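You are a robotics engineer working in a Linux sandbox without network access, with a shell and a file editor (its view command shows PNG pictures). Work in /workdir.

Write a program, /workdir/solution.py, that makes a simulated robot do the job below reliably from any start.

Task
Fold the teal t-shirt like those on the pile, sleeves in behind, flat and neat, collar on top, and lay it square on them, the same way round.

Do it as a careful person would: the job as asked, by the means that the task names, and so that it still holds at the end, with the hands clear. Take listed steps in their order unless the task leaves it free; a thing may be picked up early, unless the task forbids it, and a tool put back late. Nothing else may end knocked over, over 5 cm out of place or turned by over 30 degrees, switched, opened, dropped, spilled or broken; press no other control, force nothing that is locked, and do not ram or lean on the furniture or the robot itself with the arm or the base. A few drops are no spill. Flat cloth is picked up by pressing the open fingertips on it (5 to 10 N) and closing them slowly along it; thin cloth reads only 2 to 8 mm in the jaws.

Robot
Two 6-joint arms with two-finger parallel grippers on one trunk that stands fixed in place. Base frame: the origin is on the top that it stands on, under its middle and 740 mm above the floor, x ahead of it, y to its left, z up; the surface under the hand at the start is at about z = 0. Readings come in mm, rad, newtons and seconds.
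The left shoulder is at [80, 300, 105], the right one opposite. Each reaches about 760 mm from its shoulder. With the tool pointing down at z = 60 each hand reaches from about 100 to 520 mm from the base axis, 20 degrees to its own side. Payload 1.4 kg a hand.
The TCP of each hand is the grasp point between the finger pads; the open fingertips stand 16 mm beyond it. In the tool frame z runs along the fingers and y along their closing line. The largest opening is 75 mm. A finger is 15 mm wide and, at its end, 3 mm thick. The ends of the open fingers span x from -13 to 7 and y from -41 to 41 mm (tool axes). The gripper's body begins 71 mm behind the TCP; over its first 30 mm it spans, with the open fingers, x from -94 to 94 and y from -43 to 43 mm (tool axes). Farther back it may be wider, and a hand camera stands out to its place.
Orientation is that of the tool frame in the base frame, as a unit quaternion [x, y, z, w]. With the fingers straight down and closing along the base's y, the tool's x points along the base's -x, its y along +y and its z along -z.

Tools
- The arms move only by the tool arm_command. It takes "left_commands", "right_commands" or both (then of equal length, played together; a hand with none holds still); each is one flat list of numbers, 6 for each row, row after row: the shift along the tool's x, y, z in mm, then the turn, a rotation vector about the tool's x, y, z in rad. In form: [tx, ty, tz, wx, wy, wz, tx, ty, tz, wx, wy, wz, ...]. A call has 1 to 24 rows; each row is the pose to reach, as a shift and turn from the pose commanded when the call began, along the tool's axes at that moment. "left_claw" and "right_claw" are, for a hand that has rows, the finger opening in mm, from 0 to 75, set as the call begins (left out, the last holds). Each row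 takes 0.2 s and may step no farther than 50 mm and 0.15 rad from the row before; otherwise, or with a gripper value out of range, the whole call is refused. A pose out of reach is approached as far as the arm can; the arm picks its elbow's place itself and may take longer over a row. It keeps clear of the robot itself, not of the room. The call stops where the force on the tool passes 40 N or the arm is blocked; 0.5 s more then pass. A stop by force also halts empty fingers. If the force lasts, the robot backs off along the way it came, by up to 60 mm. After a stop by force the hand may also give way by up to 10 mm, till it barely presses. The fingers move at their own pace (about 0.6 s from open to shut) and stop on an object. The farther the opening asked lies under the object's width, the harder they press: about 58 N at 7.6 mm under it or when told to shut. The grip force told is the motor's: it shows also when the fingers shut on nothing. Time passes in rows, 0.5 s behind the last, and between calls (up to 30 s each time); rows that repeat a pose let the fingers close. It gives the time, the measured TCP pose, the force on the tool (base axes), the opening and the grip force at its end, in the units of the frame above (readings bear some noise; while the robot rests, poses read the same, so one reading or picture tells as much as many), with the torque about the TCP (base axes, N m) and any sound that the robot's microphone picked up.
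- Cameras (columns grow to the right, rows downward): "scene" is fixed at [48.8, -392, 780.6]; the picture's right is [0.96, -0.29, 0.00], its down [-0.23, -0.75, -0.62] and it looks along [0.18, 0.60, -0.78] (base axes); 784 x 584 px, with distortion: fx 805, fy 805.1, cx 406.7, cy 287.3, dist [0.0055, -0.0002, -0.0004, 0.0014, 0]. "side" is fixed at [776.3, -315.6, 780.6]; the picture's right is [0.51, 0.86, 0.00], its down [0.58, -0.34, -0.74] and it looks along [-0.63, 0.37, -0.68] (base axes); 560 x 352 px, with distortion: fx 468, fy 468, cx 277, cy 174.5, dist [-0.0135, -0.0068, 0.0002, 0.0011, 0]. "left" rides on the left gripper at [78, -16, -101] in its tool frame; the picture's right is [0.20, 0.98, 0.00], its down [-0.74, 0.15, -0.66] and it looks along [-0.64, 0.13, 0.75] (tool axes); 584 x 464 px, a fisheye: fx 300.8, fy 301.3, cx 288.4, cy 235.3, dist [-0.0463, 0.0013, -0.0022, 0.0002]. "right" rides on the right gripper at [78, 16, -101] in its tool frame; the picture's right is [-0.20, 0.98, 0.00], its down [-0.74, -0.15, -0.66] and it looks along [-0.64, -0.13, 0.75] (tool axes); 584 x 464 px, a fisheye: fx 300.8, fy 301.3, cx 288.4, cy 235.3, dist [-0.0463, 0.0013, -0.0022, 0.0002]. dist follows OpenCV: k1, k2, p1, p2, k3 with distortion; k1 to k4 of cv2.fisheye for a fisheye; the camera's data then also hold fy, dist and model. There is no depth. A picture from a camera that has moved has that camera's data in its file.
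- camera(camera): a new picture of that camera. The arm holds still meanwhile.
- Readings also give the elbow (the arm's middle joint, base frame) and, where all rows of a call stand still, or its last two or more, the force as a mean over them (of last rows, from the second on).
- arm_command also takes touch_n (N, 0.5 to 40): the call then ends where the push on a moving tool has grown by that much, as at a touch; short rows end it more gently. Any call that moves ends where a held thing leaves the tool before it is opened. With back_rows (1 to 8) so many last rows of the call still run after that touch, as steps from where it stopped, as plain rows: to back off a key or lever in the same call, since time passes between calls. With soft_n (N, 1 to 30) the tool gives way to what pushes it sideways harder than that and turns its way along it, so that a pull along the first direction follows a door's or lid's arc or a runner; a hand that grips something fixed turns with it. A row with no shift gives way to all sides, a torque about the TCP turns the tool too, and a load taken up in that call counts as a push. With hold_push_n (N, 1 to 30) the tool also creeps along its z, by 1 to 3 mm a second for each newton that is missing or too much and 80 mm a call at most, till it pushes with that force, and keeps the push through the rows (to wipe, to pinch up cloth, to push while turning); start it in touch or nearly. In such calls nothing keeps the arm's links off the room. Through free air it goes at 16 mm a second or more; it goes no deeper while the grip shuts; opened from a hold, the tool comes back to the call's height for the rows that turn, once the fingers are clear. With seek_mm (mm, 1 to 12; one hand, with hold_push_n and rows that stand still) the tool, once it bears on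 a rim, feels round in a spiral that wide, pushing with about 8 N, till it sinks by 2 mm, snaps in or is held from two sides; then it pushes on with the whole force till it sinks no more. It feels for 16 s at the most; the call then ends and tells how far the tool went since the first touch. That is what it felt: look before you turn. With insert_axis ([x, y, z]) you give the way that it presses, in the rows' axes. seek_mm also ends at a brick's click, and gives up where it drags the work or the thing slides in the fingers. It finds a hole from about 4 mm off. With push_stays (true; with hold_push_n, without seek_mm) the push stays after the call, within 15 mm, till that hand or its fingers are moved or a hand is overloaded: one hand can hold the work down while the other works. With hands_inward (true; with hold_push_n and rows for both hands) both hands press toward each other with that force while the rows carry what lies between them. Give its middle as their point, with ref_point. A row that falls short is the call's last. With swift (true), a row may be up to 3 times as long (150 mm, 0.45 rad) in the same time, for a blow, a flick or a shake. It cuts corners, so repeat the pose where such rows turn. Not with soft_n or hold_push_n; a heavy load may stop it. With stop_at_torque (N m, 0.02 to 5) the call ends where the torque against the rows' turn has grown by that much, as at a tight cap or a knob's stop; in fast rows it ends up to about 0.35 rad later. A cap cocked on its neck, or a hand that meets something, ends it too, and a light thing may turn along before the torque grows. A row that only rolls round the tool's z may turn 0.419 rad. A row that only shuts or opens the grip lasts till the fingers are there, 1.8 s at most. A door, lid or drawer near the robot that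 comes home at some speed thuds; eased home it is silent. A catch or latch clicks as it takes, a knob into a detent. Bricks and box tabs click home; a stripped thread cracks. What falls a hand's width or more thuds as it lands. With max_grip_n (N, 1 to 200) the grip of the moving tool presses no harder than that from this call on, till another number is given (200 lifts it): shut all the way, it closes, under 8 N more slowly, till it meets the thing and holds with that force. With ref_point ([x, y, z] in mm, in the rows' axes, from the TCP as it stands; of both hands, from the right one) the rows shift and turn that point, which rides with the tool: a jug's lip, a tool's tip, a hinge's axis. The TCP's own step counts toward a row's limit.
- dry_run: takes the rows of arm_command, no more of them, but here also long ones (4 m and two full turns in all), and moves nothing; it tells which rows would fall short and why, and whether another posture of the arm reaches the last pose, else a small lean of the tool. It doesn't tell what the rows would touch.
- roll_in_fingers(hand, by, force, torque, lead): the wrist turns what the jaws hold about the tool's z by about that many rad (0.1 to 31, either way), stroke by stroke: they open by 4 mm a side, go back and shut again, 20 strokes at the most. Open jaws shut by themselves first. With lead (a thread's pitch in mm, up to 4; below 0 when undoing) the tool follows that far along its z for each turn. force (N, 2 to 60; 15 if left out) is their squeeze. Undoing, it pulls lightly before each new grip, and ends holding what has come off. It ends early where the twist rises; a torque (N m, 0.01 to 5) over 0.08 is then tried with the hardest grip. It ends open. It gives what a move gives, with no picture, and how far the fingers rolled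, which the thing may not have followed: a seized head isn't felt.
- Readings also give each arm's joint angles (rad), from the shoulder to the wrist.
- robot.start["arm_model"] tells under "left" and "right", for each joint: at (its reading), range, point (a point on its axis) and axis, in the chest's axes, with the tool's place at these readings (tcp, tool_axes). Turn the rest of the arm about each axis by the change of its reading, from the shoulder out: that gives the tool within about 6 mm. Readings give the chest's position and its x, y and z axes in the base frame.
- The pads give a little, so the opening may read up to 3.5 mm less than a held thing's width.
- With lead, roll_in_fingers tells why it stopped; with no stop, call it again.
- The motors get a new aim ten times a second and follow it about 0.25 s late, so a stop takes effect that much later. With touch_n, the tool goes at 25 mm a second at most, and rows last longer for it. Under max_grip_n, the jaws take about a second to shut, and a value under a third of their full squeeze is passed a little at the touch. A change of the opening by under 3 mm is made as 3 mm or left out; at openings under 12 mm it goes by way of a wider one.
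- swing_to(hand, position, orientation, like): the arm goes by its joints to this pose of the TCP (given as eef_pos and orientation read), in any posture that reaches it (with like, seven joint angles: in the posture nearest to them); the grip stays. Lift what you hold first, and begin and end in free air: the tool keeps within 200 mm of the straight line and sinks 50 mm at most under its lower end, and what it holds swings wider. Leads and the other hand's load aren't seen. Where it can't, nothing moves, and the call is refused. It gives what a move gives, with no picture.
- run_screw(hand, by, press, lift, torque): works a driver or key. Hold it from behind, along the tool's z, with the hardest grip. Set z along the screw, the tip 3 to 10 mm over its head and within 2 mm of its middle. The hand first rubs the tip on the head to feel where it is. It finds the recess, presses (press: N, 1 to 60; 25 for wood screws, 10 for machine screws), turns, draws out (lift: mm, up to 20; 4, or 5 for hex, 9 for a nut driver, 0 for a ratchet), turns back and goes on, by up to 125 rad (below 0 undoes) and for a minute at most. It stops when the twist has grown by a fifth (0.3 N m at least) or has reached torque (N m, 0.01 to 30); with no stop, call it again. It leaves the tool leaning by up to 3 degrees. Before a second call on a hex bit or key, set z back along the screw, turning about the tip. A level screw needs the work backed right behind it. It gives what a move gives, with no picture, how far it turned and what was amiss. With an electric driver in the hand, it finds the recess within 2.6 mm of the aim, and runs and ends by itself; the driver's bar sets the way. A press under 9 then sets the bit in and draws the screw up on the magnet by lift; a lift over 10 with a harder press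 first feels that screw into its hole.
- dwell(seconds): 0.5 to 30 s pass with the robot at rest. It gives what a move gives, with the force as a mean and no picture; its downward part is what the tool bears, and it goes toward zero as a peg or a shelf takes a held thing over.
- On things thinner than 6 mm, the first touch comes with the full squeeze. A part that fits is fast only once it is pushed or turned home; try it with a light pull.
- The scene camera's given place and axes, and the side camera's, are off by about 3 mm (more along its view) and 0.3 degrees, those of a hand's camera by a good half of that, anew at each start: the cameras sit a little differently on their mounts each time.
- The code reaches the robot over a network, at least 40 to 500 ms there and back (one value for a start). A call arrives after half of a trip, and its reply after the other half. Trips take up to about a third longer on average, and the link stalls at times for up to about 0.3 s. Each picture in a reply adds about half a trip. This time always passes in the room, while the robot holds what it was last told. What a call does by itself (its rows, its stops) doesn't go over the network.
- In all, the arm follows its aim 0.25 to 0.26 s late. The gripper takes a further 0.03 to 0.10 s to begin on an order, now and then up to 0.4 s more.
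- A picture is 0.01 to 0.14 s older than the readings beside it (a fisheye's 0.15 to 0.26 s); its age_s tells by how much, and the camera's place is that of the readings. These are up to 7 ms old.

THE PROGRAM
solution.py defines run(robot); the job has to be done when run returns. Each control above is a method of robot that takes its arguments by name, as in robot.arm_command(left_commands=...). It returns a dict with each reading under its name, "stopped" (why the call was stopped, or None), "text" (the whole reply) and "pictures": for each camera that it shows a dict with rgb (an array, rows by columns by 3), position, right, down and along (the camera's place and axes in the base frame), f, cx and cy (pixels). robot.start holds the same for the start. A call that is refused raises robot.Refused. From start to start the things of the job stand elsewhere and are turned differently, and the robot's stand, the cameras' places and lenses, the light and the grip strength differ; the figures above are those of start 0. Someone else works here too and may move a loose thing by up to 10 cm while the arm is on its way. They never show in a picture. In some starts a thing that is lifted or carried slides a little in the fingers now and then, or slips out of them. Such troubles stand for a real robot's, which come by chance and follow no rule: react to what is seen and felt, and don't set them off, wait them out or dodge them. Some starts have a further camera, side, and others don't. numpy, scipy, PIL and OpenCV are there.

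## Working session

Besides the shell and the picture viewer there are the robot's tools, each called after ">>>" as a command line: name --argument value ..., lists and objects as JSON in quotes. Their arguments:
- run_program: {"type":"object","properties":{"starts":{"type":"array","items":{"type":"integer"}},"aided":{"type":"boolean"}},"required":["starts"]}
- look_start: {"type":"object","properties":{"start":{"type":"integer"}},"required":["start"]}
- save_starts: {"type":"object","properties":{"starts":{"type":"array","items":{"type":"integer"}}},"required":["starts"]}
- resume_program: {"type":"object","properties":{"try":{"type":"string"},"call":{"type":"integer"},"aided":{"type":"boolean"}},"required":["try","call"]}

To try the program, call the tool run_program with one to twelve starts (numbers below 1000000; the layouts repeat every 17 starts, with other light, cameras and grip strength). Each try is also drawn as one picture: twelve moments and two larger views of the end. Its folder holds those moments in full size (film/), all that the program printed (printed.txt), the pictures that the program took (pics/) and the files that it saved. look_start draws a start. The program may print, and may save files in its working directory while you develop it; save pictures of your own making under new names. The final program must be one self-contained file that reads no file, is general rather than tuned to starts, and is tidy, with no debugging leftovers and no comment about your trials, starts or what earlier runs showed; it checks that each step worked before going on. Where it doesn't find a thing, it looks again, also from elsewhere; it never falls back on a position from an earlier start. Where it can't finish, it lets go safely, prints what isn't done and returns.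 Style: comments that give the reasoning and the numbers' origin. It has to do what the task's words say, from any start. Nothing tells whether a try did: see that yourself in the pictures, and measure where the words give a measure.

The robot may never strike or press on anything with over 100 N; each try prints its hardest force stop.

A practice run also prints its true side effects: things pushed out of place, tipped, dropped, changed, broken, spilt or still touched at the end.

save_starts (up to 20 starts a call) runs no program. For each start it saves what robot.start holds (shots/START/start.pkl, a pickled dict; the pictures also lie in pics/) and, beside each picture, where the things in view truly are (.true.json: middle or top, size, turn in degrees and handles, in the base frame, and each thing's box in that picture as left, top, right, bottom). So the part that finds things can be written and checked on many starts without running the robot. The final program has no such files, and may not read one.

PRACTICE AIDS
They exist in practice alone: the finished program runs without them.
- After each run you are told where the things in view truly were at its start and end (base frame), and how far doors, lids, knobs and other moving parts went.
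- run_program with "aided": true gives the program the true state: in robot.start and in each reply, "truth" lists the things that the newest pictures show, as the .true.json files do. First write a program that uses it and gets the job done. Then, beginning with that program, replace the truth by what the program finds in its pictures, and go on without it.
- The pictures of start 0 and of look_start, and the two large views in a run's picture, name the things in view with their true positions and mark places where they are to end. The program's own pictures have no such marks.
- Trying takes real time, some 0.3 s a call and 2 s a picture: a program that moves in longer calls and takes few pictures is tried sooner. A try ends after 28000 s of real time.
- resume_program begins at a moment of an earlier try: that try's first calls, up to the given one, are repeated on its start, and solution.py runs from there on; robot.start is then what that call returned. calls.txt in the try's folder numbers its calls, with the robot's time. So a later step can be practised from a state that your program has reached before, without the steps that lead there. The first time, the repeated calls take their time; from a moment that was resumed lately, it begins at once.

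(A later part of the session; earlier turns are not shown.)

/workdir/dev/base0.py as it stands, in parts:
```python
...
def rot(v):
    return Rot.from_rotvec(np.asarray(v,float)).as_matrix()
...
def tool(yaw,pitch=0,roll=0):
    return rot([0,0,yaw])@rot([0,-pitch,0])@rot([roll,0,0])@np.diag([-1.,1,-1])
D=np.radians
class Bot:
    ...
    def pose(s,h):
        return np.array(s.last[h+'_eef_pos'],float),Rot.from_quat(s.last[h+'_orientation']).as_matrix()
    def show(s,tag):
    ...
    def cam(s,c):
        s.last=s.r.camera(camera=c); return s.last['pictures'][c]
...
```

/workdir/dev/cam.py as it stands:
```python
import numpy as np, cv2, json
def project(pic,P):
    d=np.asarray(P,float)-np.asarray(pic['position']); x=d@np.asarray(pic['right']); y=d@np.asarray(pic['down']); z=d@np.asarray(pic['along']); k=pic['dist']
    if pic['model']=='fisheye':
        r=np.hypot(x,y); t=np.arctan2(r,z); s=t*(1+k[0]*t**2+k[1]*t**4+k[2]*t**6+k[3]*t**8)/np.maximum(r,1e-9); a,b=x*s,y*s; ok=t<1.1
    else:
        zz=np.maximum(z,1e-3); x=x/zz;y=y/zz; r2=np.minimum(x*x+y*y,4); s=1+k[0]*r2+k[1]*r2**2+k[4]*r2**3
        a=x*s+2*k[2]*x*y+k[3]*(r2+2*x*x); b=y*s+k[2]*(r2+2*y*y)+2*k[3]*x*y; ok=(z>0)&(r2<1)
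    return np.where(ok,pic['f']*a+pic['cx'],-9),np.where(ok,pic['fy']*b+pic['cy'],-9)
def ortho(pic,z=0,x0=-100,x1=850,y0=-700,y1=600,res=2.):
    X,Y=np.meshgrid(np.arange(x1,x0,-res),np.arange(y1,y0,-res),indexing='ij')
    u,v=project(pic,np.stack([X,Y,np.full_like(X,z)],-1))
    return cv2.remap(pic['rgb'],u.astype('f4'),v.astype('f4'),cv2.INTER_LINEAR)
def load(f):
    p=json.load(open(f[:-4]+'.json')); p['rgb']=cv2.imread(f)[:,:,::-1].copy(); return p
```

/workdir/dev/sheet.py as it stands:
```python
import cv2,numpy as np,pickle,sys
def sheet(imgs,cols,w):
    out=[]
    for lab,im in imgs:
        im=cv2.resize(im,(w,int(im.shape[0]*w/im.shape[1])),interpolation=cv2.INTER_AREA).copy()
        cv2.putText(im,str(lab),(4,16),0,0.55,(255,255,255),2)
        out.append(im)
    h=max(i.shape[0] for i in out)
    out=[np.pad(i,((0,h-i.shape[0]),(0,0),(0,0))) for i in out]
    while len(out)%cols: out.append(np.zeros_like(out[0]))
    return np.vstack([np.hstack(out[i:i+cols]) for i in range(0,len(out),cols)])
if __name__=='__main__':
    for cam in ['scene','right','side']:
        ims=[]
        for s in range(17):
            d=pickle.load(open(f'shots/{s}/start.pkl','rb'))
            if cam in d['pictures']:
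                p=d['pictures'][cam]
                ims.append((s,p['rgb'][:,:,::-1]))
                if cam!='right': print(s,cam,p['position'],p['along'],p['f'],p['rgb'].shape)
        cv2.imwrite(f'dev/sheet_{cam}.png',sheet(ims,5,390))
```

View /workdir/dev/v.png

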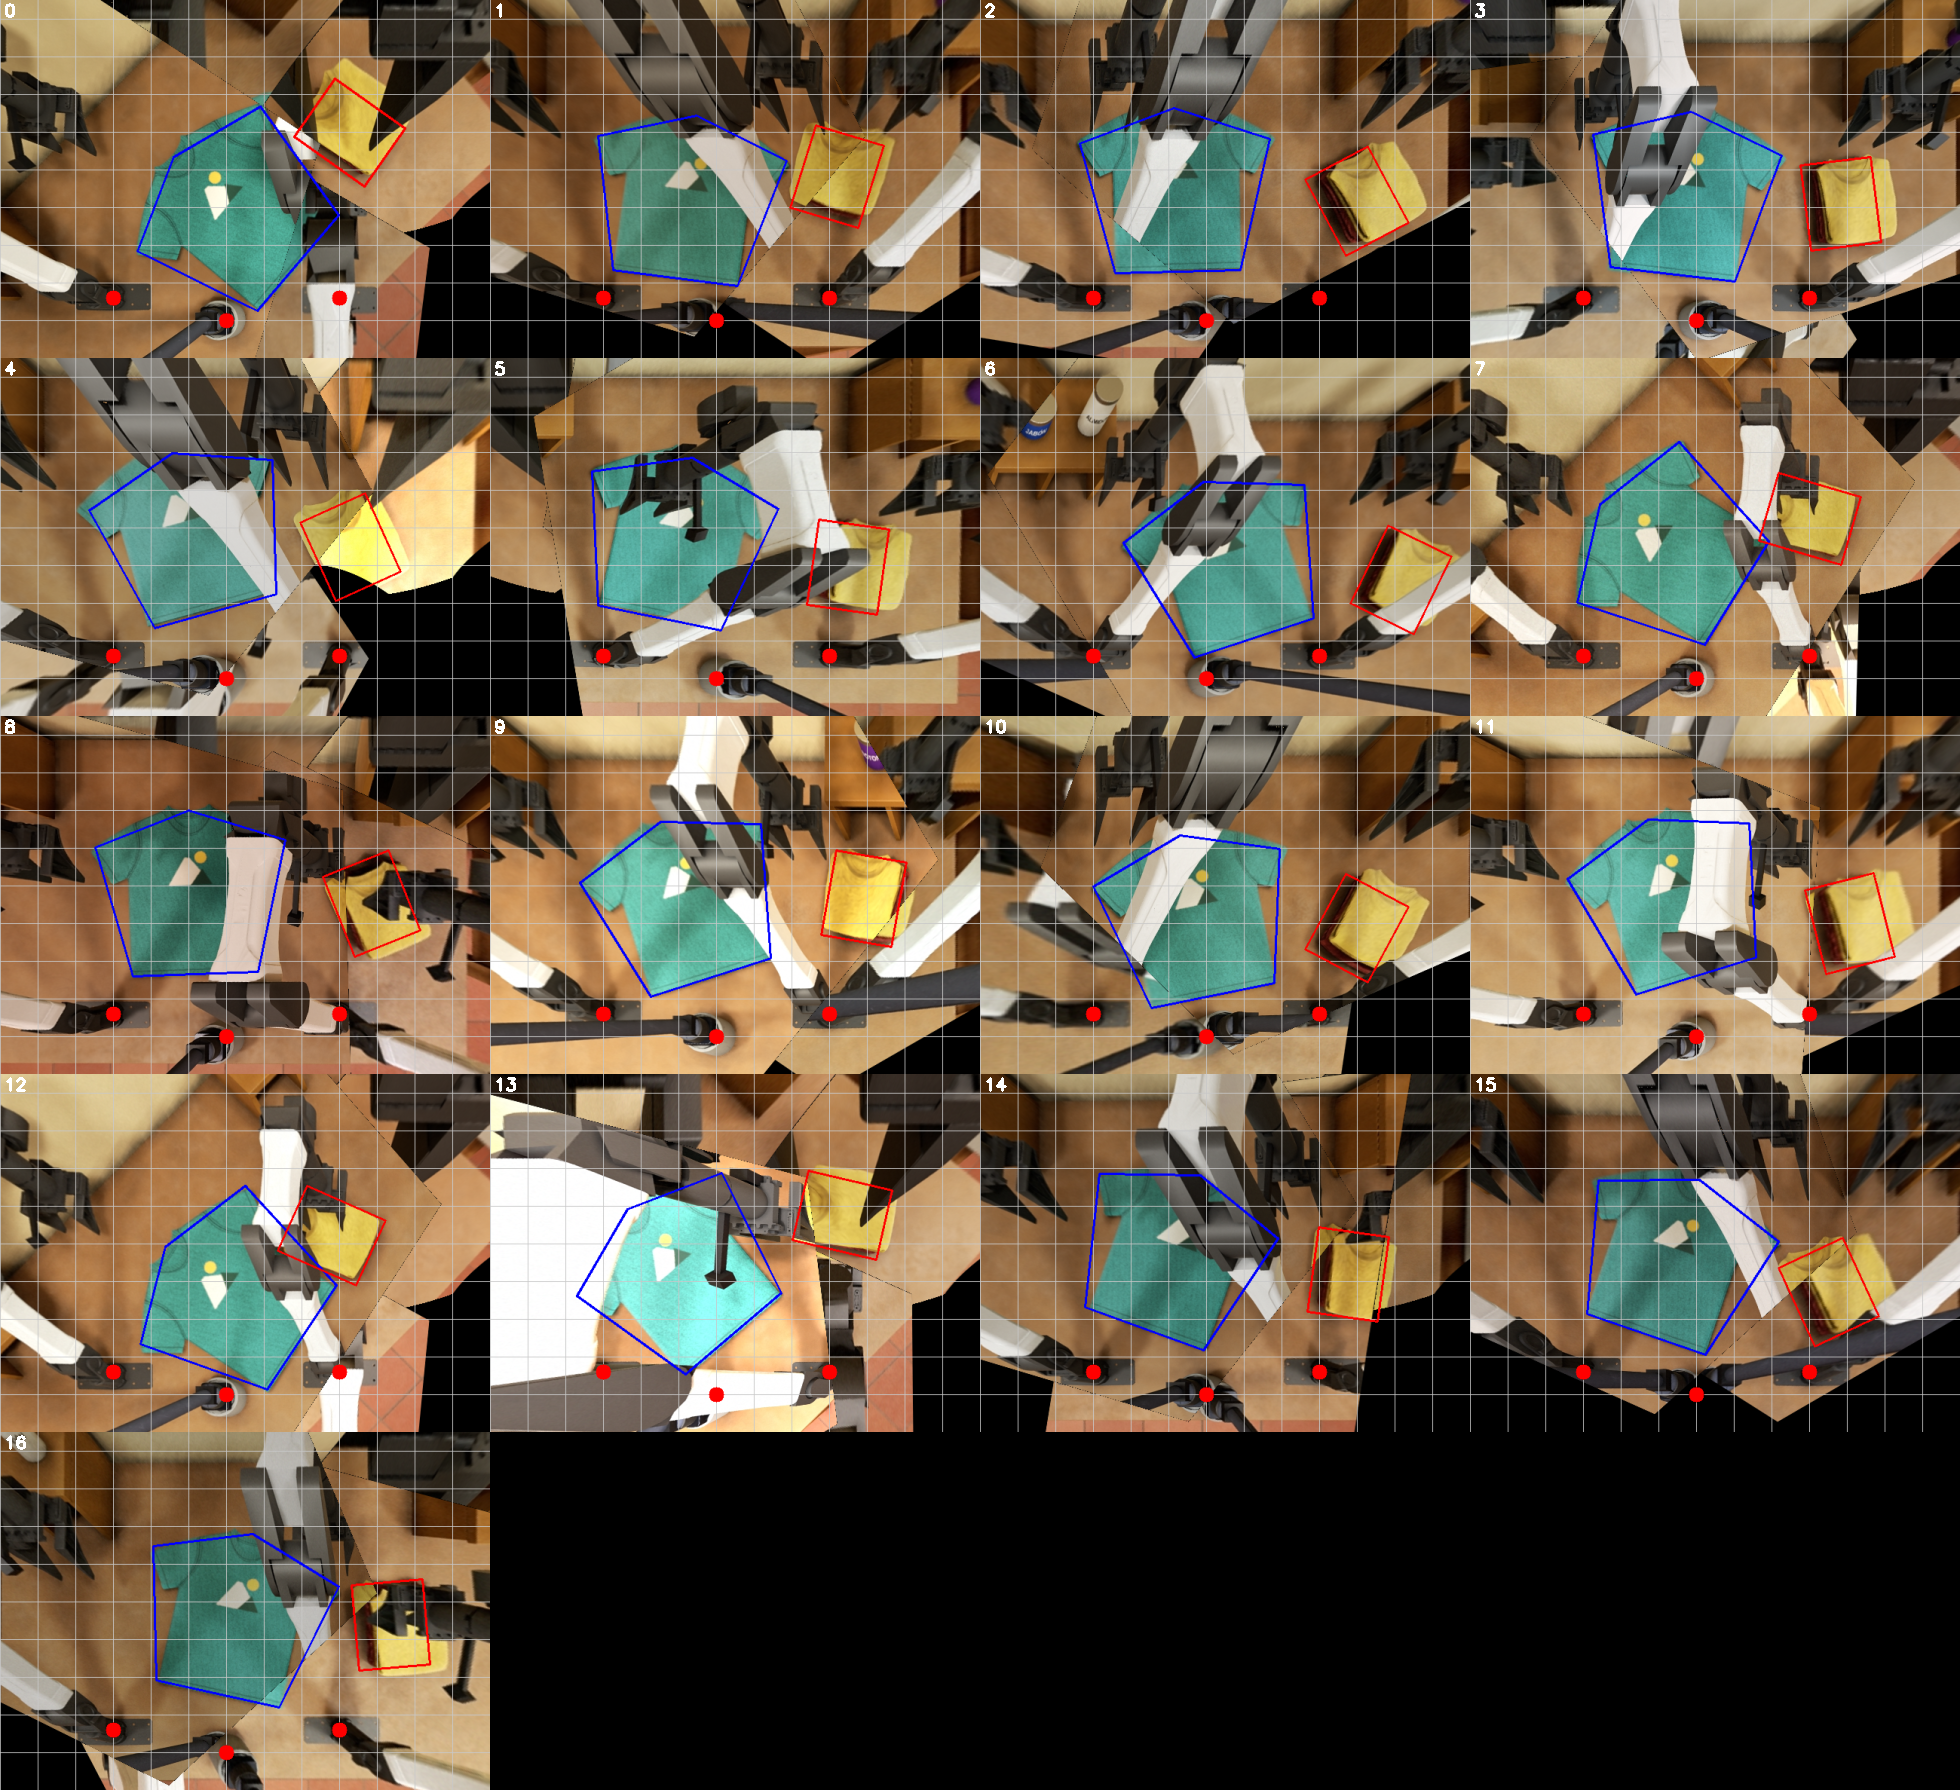

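```bash
cd /workdir; cat > dev/e3.py <<'E'
def extra(r):
    return [l for l in r['text'].split('\n') if not l.startswith(('left_','right_','chest','clock','left joints','right joints'))]
def run(robot):
    t0=time.time()
    b=Bot(robot); log=[]
    def rec(c):
        p=b.cam(c); d={k:v for k,v in b.last.items() if k!='pictures'}; d['cam']=c; d['pic']=p; log.append(d)
    def pol(h,az,r,z,pitch,spin=0):
        sg=1 if h=='left' else -1; az=D(az)*sg
        return (np.array([60+r*np.cos(az),300*sg+r*np.sin(az),z]),tool(az,D(pitch))@rot([0,0,D(spin)*sg]))
    def go(**k):
        r=b.go(**k); e=extra(r)
        if e:
            print(e)
            for h in b.cmd: b.cmd[h]=b.pose(h)
    go(left=pol('left',0,280,260,30),right=pol('right',0,280,260,30))
    go(left=pol('left',70,280,270,35),right=pol('right',70,280,270,35)); rec('scene'); rec('side')
    go(left=pol('left',0,280,260,30),right=pol('right',0,280,260,30)); rec('left'); rec('right')
    for h in ('left','right'):
        for a in [(-40,300,260,30,0),(-40,400,250,30,0),(-45,300,120,0,0),(-45,300,120,0,45),(-45,300,120,0,-45),(-60,260,60,0,-50),(-30,450,60,20,0),(-30,500,60,35,30),(-30,350,200,20,0),(-30,250,300,40,0),(-20,200,130,0,60),(-40,300,260,30,0)]:
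            go(**{h:pol(h,*a)}); rec(h)
        go(**{h:pol(h,0,280,260,30)}); rec(h)
    pickle.dump(log,open('log.pkl','wb'))
    print(time.time()-t0)
E
cat dev/base0.py dev/e3.py > solution.py
```

```text
(no output)
```

>>> run_program --starts '[1,2,6,7,8,10]' --aided true

```text
start 1: the program ran to its end; ended at 60 s after 59 calls; force stops 0; side effects: none; picture: runs/005_start1/film.png
truly, at the start (base frame, mm): teal t-shirt middle [342.0, 78.0, 2.0], its own corners (two of the hem, then the upper outer ends) [[134.0, 273.0, 2.0], [91.0, -57.0, 2.0], [423.0, -187.0, 3.0], [489.0, 313.0, 3.0]], the middle of its top edge [543.0, 52.0, 2.0], 100% lying open; folded yellow t-shirt middle [381.0, -321.0, 31.0], turned -107.0 degrees; folded red t-shirt middle [388.0, -331.0, 10.0], turned -109.0 degrees; button tin middle [670.0, -460.0, 146.0], turned -90.0 degrees; starch tin middle [670.0, 520.0, 159.0], turned -90.0 degrees; soap tin middle [670.0, 650.0, 139.0], turned -90.0 degrees
truly, at the end (base frame, mm): teal t-shirt middle [342.0, 78.0, 2.0], its own corners (two of the hem, then the upper outer ends) [[134.0, 273.0, 2.0], [91.0, -57.0, 2.0], [423.0, -187.0, 3.0], [489.0, 313.0, 3.0]], the middle of its top edge [543.0, 52.0, 2.0], 100% lying open; folded yellow t-shirt middle [381.0, -321.0, 31.0], turned -107.0 degrees; folded red t-shirt middle [388.0, -331.0, 10.0], turned -109.0 degrees; button tin middle [670.0, -460.0, 146.0], turned -90.0 degrees; starch tin middle [670.0, 520.0, 159.0], turned -90.0 degrees
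131.68921160697937

start 2: the program ran to its end; ended at 61 s after 59 calls; force stops 0; side effects: none; picture: runs/005_start2/film.png
truly, at the start (base frame, mm): teal t-shirt middle [361.0, 81.0, 2.0], its own corners (two of the hem, then the upper outer ends) [[126.0, 242.0, 2.0], [133.0, -91.0, 2.0], [481.0, -168.0, 3.0], [470.0, 336.0, 3.0]], the middle of its top edge [564.0, 86.0, 2.0], 100% lying open; folded yellow t-shirt middle [316.0, -400.0, 31.0], turned -62.0 degrees; folded red t-shirt middle [328.0, -405.0, 10.0], turned -64.0 degrees; button tin middle [670.0, -460.0, 146.0], turned -90.0 degrees; starch tin middle [670.0, 520.0, 159.0], turned -90.0 degrees; soap tin middle [670.0, 650.0, 139.0], turned -90.0 degrees
truly, at the end (base frame, mm): teal t-shirt middle [361.0, 81.0, 2.0], its own corners (two of the hem, then the upper outer ends) [[126.0, 242.0, 2.0], [133.0, -91.0, 2.0], [481.0, -168.0, 3.0], [470.0, 336.0, 3.0]], the middle of its top edge [564.0, 86.0, 2.0], 100% lying open; folded yellow t-shirt middle [316.0, -400.0, 31.0], turned -62.0 degrees; folded red t-shirt middle [328.0, -405.0, 10.0], turned -64.0 degrees; button tin middle [670.0, -460.0, 146.0], turned -90.0 degrees; starch tin middle [670.0, 520.0, 159.0], turned -90.0 degrees
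129.98897337913513

start 6: the program ran to its end; ended at 70 s after 59 calls; force stops 0; side effects: none; picture: runs/005_start6/film.png
truly, at the start (base frame, mm): teal t-shirt middle [328.0, -55.0, 2.0], its own corners (two of the hem, then the upper outer ends) [[56.0, 32.0, 2.0], [159.0, -285.0, 2.0], [514.0, -260.0, 3.0], [359.0, 220.0, 3.0]], the middle of its top edge [521.0, 7.0, 2.0], 100% lying open; starch tin middle [570.0, 370.0, 159.0], turned -90.0 degrees; soap tin middle [570.0, 500.0, 139.0], turned -90.0 degrees; folded yellow t-shirt middle [261.0, -517.0, 31.0], turned -116.0 degrees; folded red t-shirt middle [265.0, -524.0, 10.0], turned -119.0 degrees; button tin middle [570.0, -610.0, 146.0], turned -90.0 degrees
truly, at the end (base frame, mm): teal t-shirt middle [328.0, -55.0, 2.0], its own corners (two of the hem, then the upper outer ends) [[56.0, 32.0, 2.0], [159.0, -285.0, 2.0], [514.0, -260.0, 3.0], [359.0, 220.0, 3.0]], the middle of its top edge [521.0, 7.0, 2.0], 100% lying open; starch tin middle [570.0, 370.0, 159.0], turned -90.0 degrees; folded yellow t-shirt middle [261.0, -517.0, 31.0], turned -116.0 degrees; soap tin middle [570.0, 500.0, 139.0], turned -90.0 degrees; folded red t-shirt middle [265.0, -524.0, 10.0], turned -119.0 degrees; button tin middle [570.0, -610.0, 146.0], turned -90.0 degrees
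140.1709532737732

start 7: the program ran to its end; ended at 65 s after 59 calls; force stops 0; side effects: none; picture: runs/005_start7/film.png
truly, at the start (base frame, mm): teal t-shirt middle [353.0, 84.0, 2.0], its own corners (two of the hem, then the upper outer ends) [[89.0, -23.0, 2.0], [364.0, -193.0, 7.0], [628.0, 45.0, 3.0], [202.0, 316.0, 2.0]], the middle of its top edge [462.0, 255.0, 2.0], 100% lying open; folded yellow t-shirt middle [423.0, -302.0, 31.0], turned -16.0 degrees; folded red t-shirt middle [435.0, -297.0, 10.0], turned -18.0 degrees; starch tin middle [177.0, 559.0, 159.0], turned -45.0 degrees
truly, at the end (base frame, mm): teal t-shirt middle [353.0, 84.0, 2.0], its own corners (two of the hem, then the upper outer ends) [[89.0, -23.0, 2.0], [364.0, -193.0, 7.0], [628.0, 45.0, 3.0], [202.0, 316.0, 2.0]], the middle of its top edge [462.0, 255.0, 2.0], 100% lying open; folded yellow t-shirt middle [423.0, -302.0, 31.0], turned -16.0 degrees; folded red t-shirt middle [435.0, -297.0, 10.0], turned -18.0 degrees; starch tin middle [177.0, 559.0, 159.0], turned -45.0 degrees; soap tin middle [85.0, 651.0, 139.0], turned -45.0 degrees
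135.55560278892517

start 8: the program ran to its end; ended at 60 s after 59 calls; force stops 0; side effects: none; picture: runs/005_start8/film.png
truly, at the start (base frame, mm): teal t-shirt middle [397.0, 91.0, 2.0], its own corners (two of the hem, then the upper outer ends) [[159.0, 248.0, 2.0], [172.0, -84.0, 2.0], [522.0, -156.0, 3.0], [502.0, 348.0, 3.0]], the middle of its top edge [600.0, 99.0, 2.0], 100% lying open; folded yellow t-shirt middle [352.0, -386.0, 31.0], turned -68.0 degrees; folded red t-shirt middle [365.0, -389.0, 10.0], turned -70.0 degrees; button tin middle [670.0, -460.0, 146.0], turned -90.0 degrees; starch tin middle [670.0, 520.0, 159.0], turned -90.0 degrees; soap tin middle [670.0, 650.0, 139.0], turned -90.0 degrees
truly, at the end (base frame, mm): teal t-shirt middle [397.0, 91.0, 2.0], its own corners (two of the hem, then the upper outer ends) [[159.0, 248.0, 2.0], [172.0, -84.0, 2.0], [522.0, -156.0, 3.0], [502.0, 348.0, 3.0]], the middle of its top edge [600.0, 99.0, 2.0], 100% lying open; folded yellow t-shirt middle [352.0, -386.0, 31.0], turned -68.0 degrees; folded red t-shirt middle [365.0, -389.0, 10.0], turned -70.0 degrees; button tin middle [670.0, -460.0, 146.0], turned -90.0 degrees; starch tin middle [670.0, 520.0, 159.0], turned -90.0 degrees
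134.9209747314453

start 10: the program ran to its end; ended at 78 s after 59 calls; force stops 0; side effects: none; picture: runs/005_start10/film.png
truly, at the start (base frame, mm): teal t-shirt middle [335.0, 29.0, 2.0], its own corners (two of the hem, then the upper outer ends) [[75.0, 146.0, 2.0], [141.0, -180.0, 2.0], [498.0, -195.0, 3.0], [397.0, 299.0, 3.0]], the middle of its top edge [534.0, 70.0, 2.0], 100% lying open; folded yellow t-shirt middle [287.0, -400.0, 31.0], turned -118.0 degrees; folded red t-shirt middle [291.0, -407.0, 10.0], turned -120.0 degrees; starch tin middle [620.0, 470.0, 159.0], turned -90.0 degrees; button tin middle [620.0, -510.0, 146.0], turned -90.0 degrees; soap tin middle [620.0, 600.0, 139.0], turned -90.0 degrees
truly, at the end (base frame, mm): teal t-shirt middle [335.0, 29.0, 2.0], its own corners (two of the hem, then the upper outer ends) [[75.0, 146.0, 2.0], [141.0, -180.0, 2.0], [498.0, -195.0, 3.0], [397.0, 299.0, 3.0]], the middle of its top edge [534.0, 70.0, 2.0], 100% lying open; folded yellow t-shirt middle [287.0, -400.0, 31.0], turned -118.0 degrees; folded red t-shirt middle [291.0, -407.0, 10.0], turned -120.0 degrees; starch tin middle [620.0, 470.0, 159.0], turned -90.0 degrees; button tin middle [620.0, -510.0, 146.0], turned -90.0 degrees; soap tin middle [620.0, 600.0, 139.0], turned -90.0 degrees
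147.51604413986206
```

```bash
cd /workdir; ls -la --time-style=full-iso runs/005*/{solution.py,printed.txt}; python3 - <<'E'
import sys,glob,cv2; sys.path.insert(0,'dev')
from sheet import sheet
ims=[]
for d in sorted(glob.glob('runs/005*')):
    for c in ('scene','side'):
        f=sorted(glob.glob(f'{d}/pics/*{c}.png'))[1]; ims.append((d[5:]+c,cv2.imread(f)))
cv2.imwrite('dev/v.png',sheet(ims,4,480))
E
```

```text
-rw-r--r-- 1 agent agent   19 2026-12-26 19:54:36.923176281 +0000 runs/005_start1/printed.txt
-rw-r--r-- 1 agent agent 4020 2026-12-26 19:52:23.143006611 +0000 runs/005_start1/solution.py
-rw-r--r-- 1 agent agent   19 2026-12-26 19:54:52.127177065 +0000 runs/005_start10/printed.txt
-rw-r--r-- 1 agent agent 4020 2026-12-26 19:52:22.136906111 +0000 runs/005_start10/solution.py
-rw-r--r-- 1 agent agent   19 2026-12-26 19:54:34.399176151 +0000 runs/005_start2/printed.txt
-rw-r--r-- 1 agent agent 4020 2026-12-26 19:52:21.686477798 +0000 runs/005_start2/solution.py
-rw-r--r-- 1 agent agent   18 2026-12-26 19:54:41.343176509 +0000 runs/005_start6/printed.txt
-rw-r--r-- 1 agent agent 4020 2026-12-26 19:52:18.714959085 +0000 runs/005_start6/solution.py
-rw-r--r-- 1 agent agent   19 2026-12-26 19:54:39.771176428 +0000 runs/005_start7/printed.txt
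-rw-r--r-- 1 agent agent 4020 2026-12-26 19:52:21.552992536 +0000 runs/005_start7/solution.py
-rw-r--r-- 1 agent agent   18 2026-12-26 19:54:38.887176383 +0000 runs/005_start8/printed.txt
-rw-r--r-- 1 agent agent 4020 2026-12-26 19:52:21.358342267 +0000 runs/005_start8/solution.py
```

View /workdir/dev/v.png

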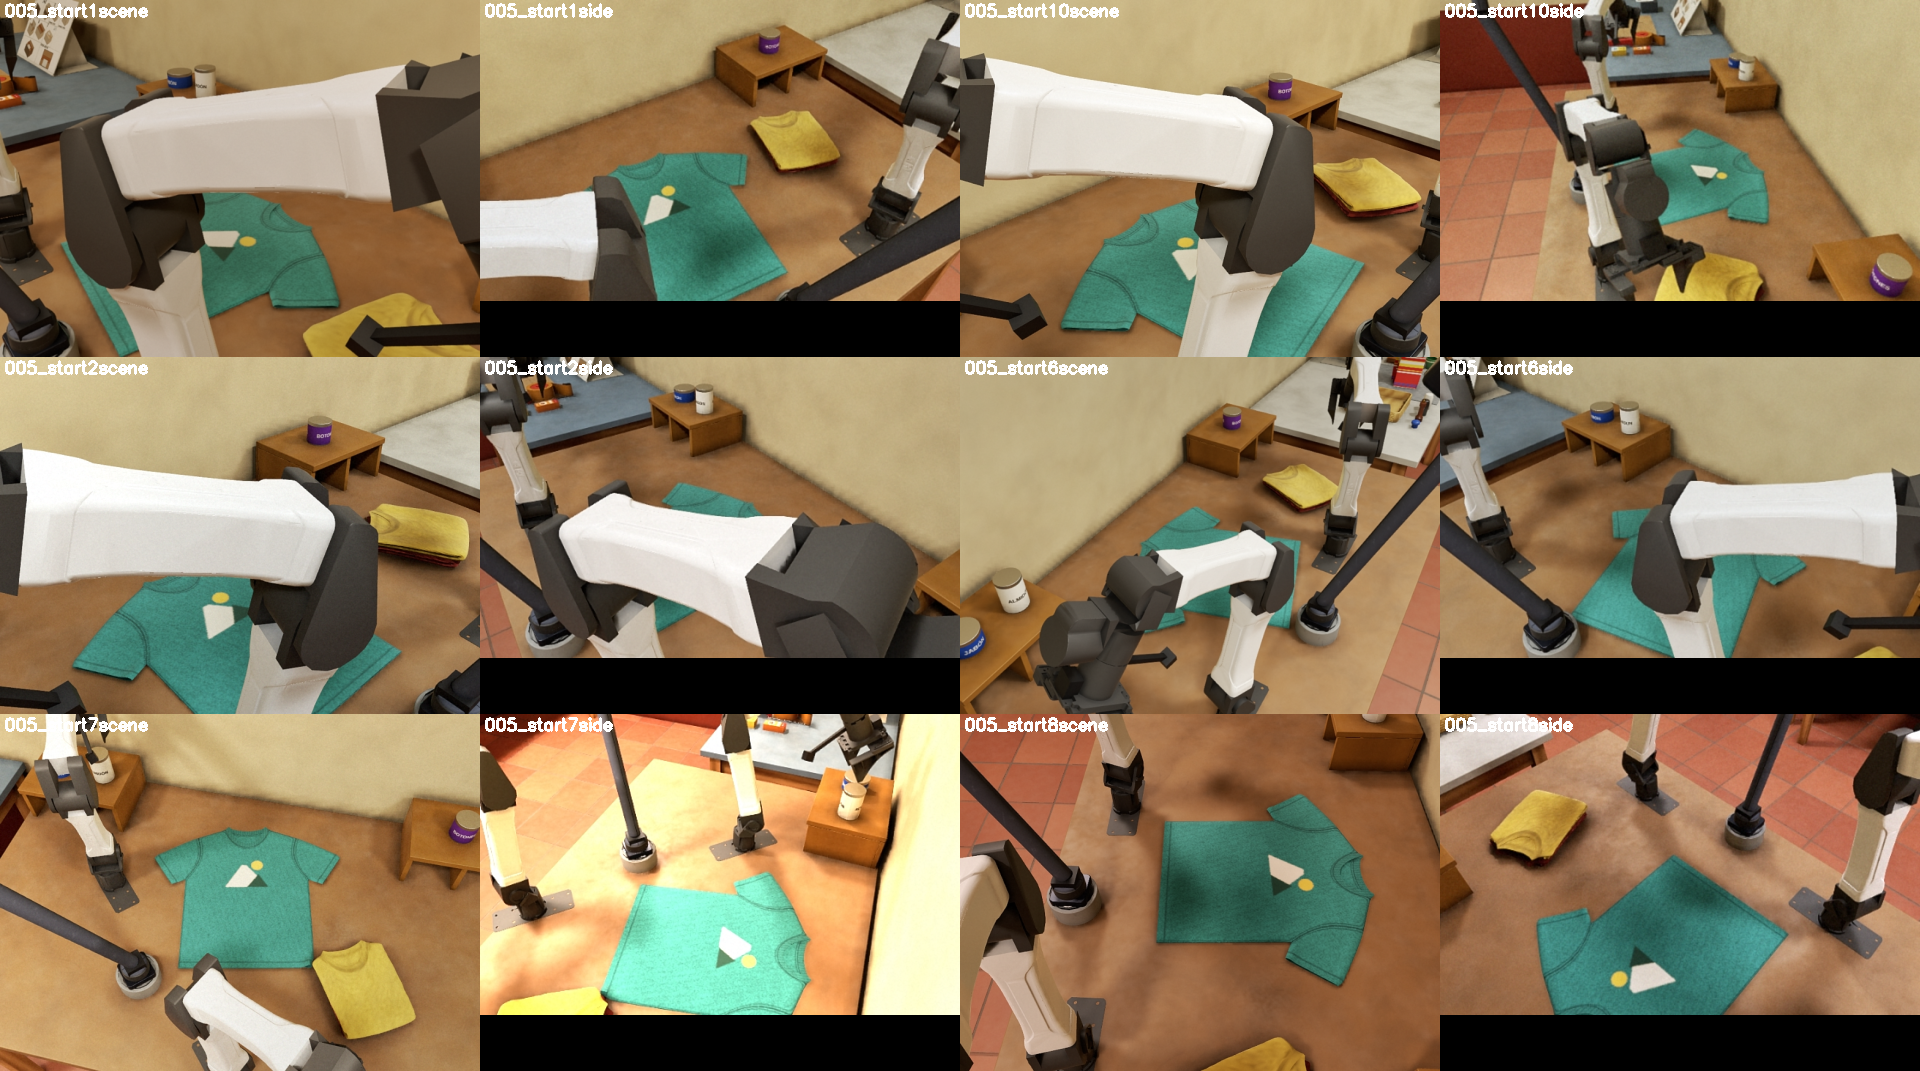

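```bash
cd /workdir; cat > dev/tpl.py <<'E'
import sys; sys.path.insert(0,'dev')
from cam import *; import pickle
log=pickle.load(open('runs/005_start8/log.pkl','rb'))
def frame(t):
    oc=np.array(t['own_corners']); hem=(oc[0]+oc[1])/2; u=np.array(t['neck'])-hem; u[2]=0; u/=np.linalg.norm(u); hem[2]=3
    return hem,u,np.array([-u[1],u[0],0])
def shirt_ortho(pic,t,res=1.):
    hem,u,v=frame(t)
    A,B=np.meshgrid(np.arange(500,-50,-res),np.arange(300,-300,-res),indexing='ij')
    x,y=project(pic,hem+A[...,None]*u+B[...,None]*v)
    return cv2.remap(pic['rgb'],x.astype('f4'),y.astype('f4'),cv2.INTER_LINEAR)
if __name__=='__main__':
    ims=[]
    for s in (8,7):
        log=pickle.load(open(f'runs/005_start{s}/log.pkl','rb'))
        t=[t for t in log[0]['truth'] if 'teal' in t['name']][0]
        o=shirt_ortho(log[0]['pic'],t)[:,:,::-1].copy()
        m=((o[...,1].astype(int)-o[...,2])>10).astype('u1'); c=max(cv2.findContours(m,cv2.RETR_EXTERNAL,cv2.CHAIN_APPROX_NONE)[0],key=len)
        a=cv2.approxPolyDP(c,2.5,True)[:,0]; print([(500-int(p[1]),300-int(p[0])) for p in a])
        for k in range(0,600,50): cv2.line(o,(k,0),(k,550),(180,180,180),1); cv2.line(o,(0,k),(600,k),(180,180,180),1)
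        ims.append(o)
    cv2.imwrite('dev/v.png',np.hstack(ims))
E
python3 dev/tpl.py
```

```text
[(342, 255), (330, 258), (249, 209), (248, 202), (261, 171), (256, 165), (0, 165), (0, -165), (257, -167), (260, -171), (247, -199), (251, -206), (333, -259), (345, -252), (390, -177), (431, -79), (447, -57), (439, -44), (432, -11), (436, 31), (447, 53), (436, 64), (396, 163)]
[(344, -256), (391, -177), (431, -78), (448, -53), (440, -43), (432, -9), (434, 24), (446, 55), (429, 79), (398, 157), (343, 250), (331, 256), (251, 206), (247, 197), (259, 170), (257, 165), (0, 161), (-1, 126), (38, 94), (28, 73), (-1, 55), (4, -159), (40, -167), (260, -168), (262, -172), (250, -205), (332, -257)]
```

View /workdir/dev/v.png

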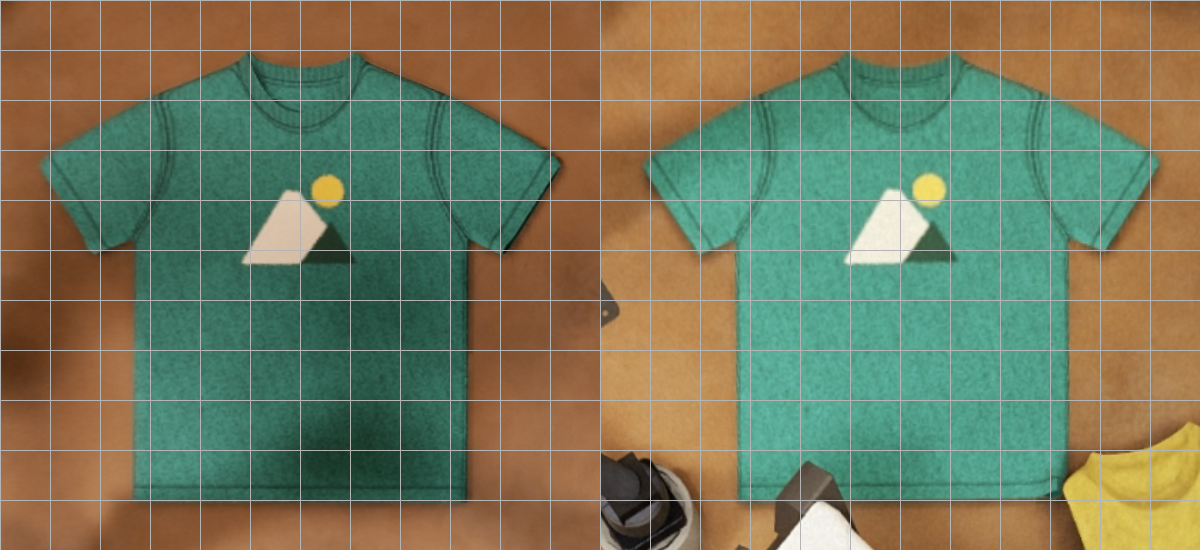

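```bash
cd /workdir; cat > dev/cal.py <<'E'
import sys; sys.path.insert(0,'dev')
from cam import *; from kin import *; from tpl import frame; import pickle
from scipy.optimize import least_squares
from scipy.spatial import cKDTree
half=[(0,166),(261,167),(246,203),(336,260),(397,162),(436,64),(448,54),(439,44),(434,24)]
poly=np.array([(a,-b) for a,b in half[::-1]]+half+[(433,0)],float)
def dens(poly):
    P=[];N=[]
    for a,b in zip(poly,np.roll(poly,-1,0)):
        n=int(np.linalg.norm(b-a)*2); t=(b-a)/np.linalg.norm(b-a)
        P+=list(a+(b-a)*(np.arange(n)/n)[:,None]); N+=[(-t[1],t[0])]*n
    return np.array(P),np.array(N)
TP,TN=dens(poly); tree=cKDTree(TP)
def rays(pic,px):
    K=np.array([[pic['f'],0,pic['cx']],[0,pic['fy'],pic['cy']],[0,0,1]])
    a=(px[:,0]-pic['cx'])/pic['f']; b=(px[:,1]-pic['cy'])/pic['fy']; r=np.hypot(a,b); t=r.copy(); k=pic['dist']
    for _ in range(8): t=r/(1+k[0]*t**2+k[1]*t**4+k[2]*t**6+k[3]*t**8)
    s=np.sin(t)/np.maximum(r,1e-9)
    return np.stack([a*s,b*s,np.cos(t)],1)@np.array([pic['right'],pic['down'],pic['along']])
def edge(pic):
    im=cv2.GaussianBlur(pic['rgb'].astype('f4'),(0,0),1); s=im.sum(2)+30
    t=(im[...,1]-im[...,0])/s; teal=(t>0.0)&(t>-1); 
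    core=t>0.05; table=((im[...,0]-im[...,1])/s>0.05)&(s>90)
    k=np.ones((7,7),'u1')
    e=teal&~cv2.erode(teal.astype('u1'),np.ones((3,3),'u1')).astype(bool)&(cv2.dilate(core.astype('u1'),k)>0)&(cv2.dilate(table.astype('u1'),k)>0)
    y,x=np.nonzero(e); return np.stack([x,y],1).astype(float)
def fit(d):
    pic=d['pic']; t=[t for t in d['truth'] if 'teal' in t['name']][0]; hem,u,v=frame(t)
    px=edge(pic)[::2]; R=rays(pic,px); ok=R[:,2]<-.3; R=R[ok]
    if len(R)<100: return None
    tcp=np.array(d[d['cam']+'_eef_pos'])
    def res(x):
        r=rot(x[3:]/300); o=tcp+x[:3]+r@(pic['position']-tcp); dd=R@r.T; L=(3-o[2])/dd[:,2]; P=o+L[:,None]*dd-hem; Q=np.stack([P@u,P@v],1)
        _,i=tree.query(Q); return np.r_[((Q-TP[i])*TN[i]).sum(1)*300/L*-dd[:,2],x*.05]
    x=np.zeros(6)
    for f in (20,5,1.5): s=least_squares(res,x,loss='cauchy',f_scale=f,diff_step=None); x=s.x
    return x,np.median(abs(s.fun)),len(R),np.sqrt(np.diag(np.linalg.inv(s.jac.T@s.jac)))
if __name__=='__main__':
  out={}
  for s in (1,2,6,7,8,10):
    log=pickle.load(open(f'runs/005_start{s}/log.pkl','rb'))
    for d in sorted(log[2:],key=lambda d:d['cam']):
        r=fit(d)
        if r:
            out.setdefault((s,d['cam']),[]).append((d[d['cam']+'_joint angles'],r))
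            if s in (1,2,7): print(s,d['cam'],np.round(d[d['cam']+'_eef_pos']),'dp',r[0][:3].round(1),'dr',np.degrees(r[0][3:]/300).round(1),'res %.2f'%r[1],r[2],'sd',r[3].max().round(1))
  pickle.dump(out,open('dev/cal.pkl','wb'))
E
python3 dev/cal.py
```

```text
Traceback (most recent call last):
  File "/workdir/dev/cal.py", line 43, in <module>
    r=fit(d)
  File "/workdir/dev/cal.py", line 31, in fit
    tcp=np.array(d[d['cam']+'_eef_pos'])
                 ~^^^^^^^^^^^^^^^^^^^^^
KeyError: 'left_eef_pos'
```

```bash
cd /workdir; python3 -c "
import pickle
log=pickle.load(open('runs/005_start1/log.pkl','rb')); print({k:(v if k not in('truth','pic') else 0) for k,v in log[3].items()}); print({k:v for k,v in log[3]['pic'].items() if k!='rgb'})"
python3 - <<'E'
import re
s=open('/workdir/dev/cal.py').read()
s=s.replace("tcp=np.array(d[d['cam']+'_eef_pos'])","tcp=tcp_of(d)")
s=s.replace("def fit(d):","""def tcp_of(d):
    pic=d['pic']; sg=1 if d['cam']=='right' else -1
    M=np.array([[-.2*sg,.98,0],[-.74,-.15*sg,-.66],[-.64,-.13*sg,.75]]); M=Rot.from_matrix(M).as_matrix()
    Rt=np.array([pic['right'],pic['down'],pic['along']]).T@M
    d['R']=Rt
    return pic['position']-Rt@np.array([78,16*sg,-101])
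def fit(d):""")
s=s.replace("d[d['cam']+'_joint angles']","(tcp_of(d),d['R'])").replace("np.round(d[d['cam']+'_eef_pos'])","np.round(tcp_of(d))")
open('/workdir/dev/cal.py','w').write(s)
E
python3 dev/cal.py
```

```text
{'stopped': None, 'text': 'taken', 'taken': '', 'truth': 0, 'cam': 'right', 'pic': 0}
{'position': array([ 221.6, -283.3,  306.3]), 'right': array([0.181 , 0.9785, 0.0991]), 'down': array([ 0.3125, -0.1527,  0.9376]), 'along': array([ 0.9325, -0.1388, -0.3334]), 'f': 300.8, 'cx': 288.4, 'cy': 235.3, 'fy': 301.3, 'dist': array([-0.0463,  0.0013, -0.0022,  0.0002]), 'model': 'fisheye', 'age_s': 0.245}
1 left [339. 301. 261.] dp [ -20.6  -21.4 -121.3] dr [  2.5 -23.1   9.5] res 4.57 298 sd 2.5
1 left [290. 108. 259.] dp [-5.2 -4.4  0.1] dr [ 1.6 -1.9  0.7] res 0.40 400 sd 1.0
1 left [366.  41. 251.] dp [-16.8 -14.5  -4.3] dr [ 2.7 -3.9  1.5] res 0.34 300 sd 1.6
1 left [274.  86. 122.] dp [ 1.6 -1.4  0.6] dr [ 0.8 -2.1 -0.2] res 0.48 629 sd 0.4
1 left [274.  88. 120.] dp [-0.5 -4.3 -2.9] dr [ 1.1 -2.1 -0.1] res 0.41 557 sd 0.5
1 left [274.  87. 119.] dp [-0.5 -5.4 -2.1] dr [ 1.9 -1.9 -1.1] res 0.50 623 sd 0.4
1 left [191.  75.  61.] dp [ 0.3 -4.5 -4.1] dr [ 2.4 -2.4 -0.2] res 0.35 744 sd 0.7
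1 left [449.  73.  59.] dp [-18.1  -7.3   1.7] dr [ 3.  -3.2  2.9] res 0.38 398 sd 1.3
1 left [495.  50.  59.] dp [ 1.5  8.5 -7.2] dr [-3.1 -2.8 -5.9] res 0.38 318 sd 11.8
1 left [365. 127. 198.] dp [-1.6 -5.4 -1.3] dr [ 1.7 -1.7 -0.1] res 0.46 460 sd 0.7
1 left [276. 176. 302.] dp [-4.9 -7.9  0.5] dr [ 1.5 -1.9  0.9] res 0.36 321 sd 1.6
1 left [248. 231. 131.] dp [74.6 67.6 -0.4] dr [-30.3  12.5  -4.2] res 4.23 865 sd 1.1
1 left [290. 108. 260.] dp [-6.  -4.5 -1.2] dr [ 1.8 -1.7 -0.1] res 0.40 407 sd 1.0
1 left [339. 300. 258.] dp [ -12.6  -26.  -124.6] dr [  2.5 -23.4  10.3] res 5.02 299 sd 2.6
1 right [ 339. -300.  257.] dp [-14.6   7.8   3.7] dr [ 0.5  1.7 -2.8] res 0.29 178 sd 10.7
1 right [ 288. -109.  258.] dp [-3.4 -8.7 -7.2] dr [-0.4  2.1 -1.8] res 0.39 482 sd 0.6
1 right [366. -44. 251.] dp [-10.8   2.9  -0.6] dr [-2.2  1.7 -2.7] res 0.36 371 sd 1.6
1 right [273. -88. 121.] dp [-0.6 -7.6 -0.5] dr [-1.   1.1 -2.1] res 0.48 906 sd 0.3
1 right [273. -88. 118.] dp [ 0.2 -9.7 -2.3] dr [-1.1  0.8 -2.1] res 0.43 701 sd 0.4
1 right [273. -87. 119.] dp [-2.7 -3.4 -0.4] dr [-1.4  1.3 -1.5] res 0.50 517 sd 0.7
1 right [192. -75.  60.] dp [ -6.7  -0.1 -61.5] dr [  1.9 -23.   -5.6] res 1.79 568 sd 1.5
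1 right [446. -75.  60.] dp [-7.5 -4.4 -4.4] dr [-0.4  1.8 -2.6] res 0.53 363 sd 1.4
1 right [494. -52.  57.] dp [ 52.5  42.2 -48.8] dr [22.5  4.4  9.9] res 0.69 247 sd 1.6
1 right [ 363. -124.  194.] dp [-3.2 -3.  -7.6] dr [ 0.   1.5 -1.4] res 0.49 483 sd 0.5
1 right [ 278. -175.  299.] dp [-5.2 -1.4 -8.3] dr [ 0.1  2.2 -1.4] res 0.37 327 sd 1.3
1 right [ 248. -231.  131.] dp [-60.9  -5.9  14.8] dr [ -2.7  -8.  -10.8] res 1.88 379 sd 2.2
1 right [ 289. -109.  259.] dp [-4.4 -7.8 -7.4] dr [-0.6  2.3 -1.2] res 0.39 489 sd 0.6
1 right [ 339. -300.  258.] dp [-14.3  10.1   2.1] dr [ 0.5  1.7 -2.4] res 0.28 184 sd 10.1
2 left [337. 301. 260.] dp [-54.1 -18.5 -73.3] dr [  3.  -20.9   5.7] res 2.72 278 sd 4.9
2 left [287. 108. 260.] dp [-3.  -2.3  7.1] dr [-1.2 -2.   4.3] res 0.39 401 sd 1.0
2 left [362.  42. 251.] dp [-13.2 -16.1   2.6] dr [ 0.1 -3.7  5.1] res 0.33 291 sd 1.6
2 left [272.  89. 121.] dp [ 0.7 -3.5  3. ] dr [-0.3 -3.4  3.4] res 0.47 675 sd 0.4
2 left [273.  88. 118.] dp [-1.2 -7.8  2.3] dr [-0.3 -3.8  3.9] res 0.36 498 sd 0.6
2 left [272.  87. 118.] dp [ 1.6 -5.4  1.7] dr [ 0.8 -3.5  2.7] res 0.41 594 sd 0.5
2 left [193.  77.  58.] dp [  1.   66.4 -21.7] dr [-18.6  -8.1   0.5] res 0.35 613 sd 2.4
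2 left [451.  78.  62.] dp [-12.5 -11.1   5.2] dr [ 1.6 -3.7  6. ] res 0.40 430 sd 1.1
2 left [494.  51.  57.] dp [-11.3  -6.2   9.2] dr [-0.1 -3.   6.4] res 0.54 437 sd 1.4
2 left [366. 123. 199.] dp [ 0.1 -5.6  4.7] dr [-0.2 -2.9  3.2] res 0.43 469 sd 0.7
2 left [280. 173. 298.] dp [-12.7 -16.9   6.7] dr [-0.2 -2.9  5.3] res 0.32 304 sd 2.3
2 left [251. 233. 130.] dp [-1.5 -1.4  1.6] dr [ 0.  -3.8  3.8] res 0.51 754 sd 0.5
2 left [291. 109. 259.] dp [-3.5 -4.3  7. ] dr [-1.1 -2.1  3.7] res 0.40 401 sd 1.1
2 left [340. 300. 261.] dp [-55.2 -21.4 -76.4] dr [  2.8 -21.1   5.9] res 2.89 277 sd 3.4
2 right [ 337. -302.  257.] dp [-5.8  4.8 -8.8] dr [ 0.9 -0.2 -2.7] res 0.30 199 sd 2.3
2 right [ 289. -107.  259.] dp [-3.5 -4.4 -1.4] dr [-0.2  0.7 -2.4] res 0.33 461 sd 0.7
2 right [364. -43. 249.] dp [-5.  -1.6 -0.5] dr [-0.5  0.8 -2.6] res 0.43 403 sd 0.9
2 right [275. -88. 120.] dp [-0.3 -3.5  1.5] dr [-1.1 -0.5 -2.4] res 0.35 713 sd 0.3
2 right [273. -90. 118.] dp [-0.4 -5.4  0.9] dr [-1.1 -0.7 -2.7] res 0.43 678 sd 0.4
2 right [272. -87. 118.] dp [-0.2 -0.3  0.7] dr [-1.5 -0.7 -1.9] res 0.41 477 sd 0.9
2 right [193. -76.  57.] dp [ 29.1 -14.1 -60.8] dr [  1.1 -29.9  -2.2] res 1.32 532 sd 0.9
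2 right [447. -76.  59.] dp [-4.4 -1.2 -1. ] dr [-0.4  0.1 -2.7] res 0.42 424 sd 0.7
2 right [492. -54.  57.] dp [106.1  82.6 -54.2] dr [18.5 -6.1 14.3] res 0.44 264 sd 10.4
2 right [ 364. -125.  196.] dp [-3.1 -0.8 -1.4] dr [-0.3  0.5 -2.1] res 0.40 441 sd 0.6
2 right [ 279. -174.  301.] dp [-4.  -1.7 -2. ] dr [ 0.4  1.1 -2.3] res 0.37 326 sd 1.3
2 right [ 247. -232.  131.] dp [-20.6 -24.6 -33.4] dr [11.2 -2.8 -5.9] res 0.57 251 sd 2.6
2 right [ 292. -108.  260.] dp [-3.9 -4.5 -1.6] dr [-0.4  0.9 -2.3] res 0.32 460 sd 0.7
2 right [ 341. -299.  257.] dp [-6.   6.9 -9.3] dr [ 0.9 -0.3 -2.4] res 0.28 205 sd 2.3
7 left [338. 301. 260.] dp [ 2.7 -1.4 -1.1] dr [2.  5.  1.2] res 0.35 266 sd 4.0
7 left [290. 107. 262.] dp [  6.8  13.5 -12.4] dr [4.1 2.  0.5] res 0.36 389 sd 1.2
7 left [368.  43. 252.] dp [  6.3   4.7 -12.3] dr [5.2 2.4 0.9] res 0.36 371 sd 1.9
7 left [273.  86. 123.] dp [ 3.5 17.7 -3.1] dr [ 4.  -0.  -0.4] res 0.46 791 sd 0.4
7 left [273.  86. 119.] dp [ 5.3 18.1 -4. ] dr [ 4.4  0.3 -0.4] res 0.68 803 sd 0.5
7 left [271.  87. 120.] dp [ 2.5 16.4 -5.2] dr [ 4.1  0.7 -0.7] res 0.50 731 sd 0.3
7 left [191.  75.  59.] dp [ 7.4 20.8 -6.6] dr [ 5.1 -0.6 -0.4] res 0.49 938 sd 0.4
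7 left [449.  75.  62.] dp [ 2.7 -1.3 -8.6] dr [6.4 2.8 3. ] res 0.39 407 sd 1.4
7 left [493.  50.  57.] dp [  4.3  -2.  -14.7] dr [7.6 2.8 5.3] res 0.49 369 sd 2.2
7 left [363. 126. 196.] dp [ 4.   5.5 -7.6] dr [4.3 2.7 0.3] res 0.41 443 sd 1.3
7 left [275. 175. 302.] dp [  7.1   6.8 -12.7] dr [3.6 2.7 0.7] res 0.35 316 sd 1.8
7 left [246. 230. 131.] dp [ 0.3 11.4 -6.1] dr [3.1 0.7 0.1] res 0.77 659 sd 0.6
7 left [289. 108. 262.] dp [  7.1  13.  -12.1] dr [4.2 2.  0.1] res 0.35 390 sd 1.1
7 left [338. 300. 260.] dp [ 0.6 -5.2  2.9] dr [2.6 4.9 0.8] res 0.32 268 sd 4.0
7 right [ 336. -299.  259.] dp [  6.4   1.7 -20.3] dr [ 2.2 -0.7 -1. ] res 0.25 194 sd 8.1
7 right [ 288. -107.  258.] dp [-3.8 -0.4  1.6] dr [-0.2  0.4 -1.3] res 0.37 428 sd 0.8
7 right [365. -42. 249.] dp [-1.4 -0.9 -2. ] dr [ 0.2  0.4 -1.1] res 0.35 401 sd 0.9
7 right [272. -86. 122.] dp [-2.7  2.6  1.9] dr [-1.1 -0.6 -2.1] res 0.44 848 sd 0.4
7 right [273. -88. 119.] dp [-2.3  1.8  1.4] dr [-1.1  0.1 -2. ] res 0.52 809 sd 0.3
7 right [272. -89. 119.] dp [ 0.6  0.9 -1. ] dr [-0.6 -0.6 -1.6] res 0.34 363 sd 1.2
7 right [192. -76.  59.] dp [-10.5  23.2 -56.6] dr [ 10.7 -19.9  -6.1] res 0.48 691 sd 0.6
7 right [449. -76.  60.] dp [ 3.3  1.6 -4.7] dr [ 0.6  0.3 -1.1] res 0.37 442 sd 1.6
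7 right [493. -51.  57.] dp [  7.4   1.  -15.3] dr [ 8.9  2.5 -1.7] res 0.43 225 sd 2.6
7 right [ 363. -126.  198.] dp [-2.3 -2.  -2.1] dr [ 0.3  0.2 -0.9] res 0.34 461 sd 0.9
7 right [ 278. -175.  302.] dp [-2.4 -3.8 -1.7] dr [ 0.7  0.3 -0.8] res 0.33 308 sd 1.7
7 right [ 247. -233.  131.] dp [ 72.9  16.5 -93.1] dr [20.6  6.  13.5] res 0.54 222 sd 7.2
7 right [ 287. -108.  258.] dp [-3.1 -1.1  1.5] dr [-0.1  0.4 -1.3] res 0.38 426 sd 0.8
7 right [ 339. -302.  258.] dp [  5.5   4.3 -18.7] dr [ 1.9 -0.6 -1.1] res 0.26 193 sd 8.0
```

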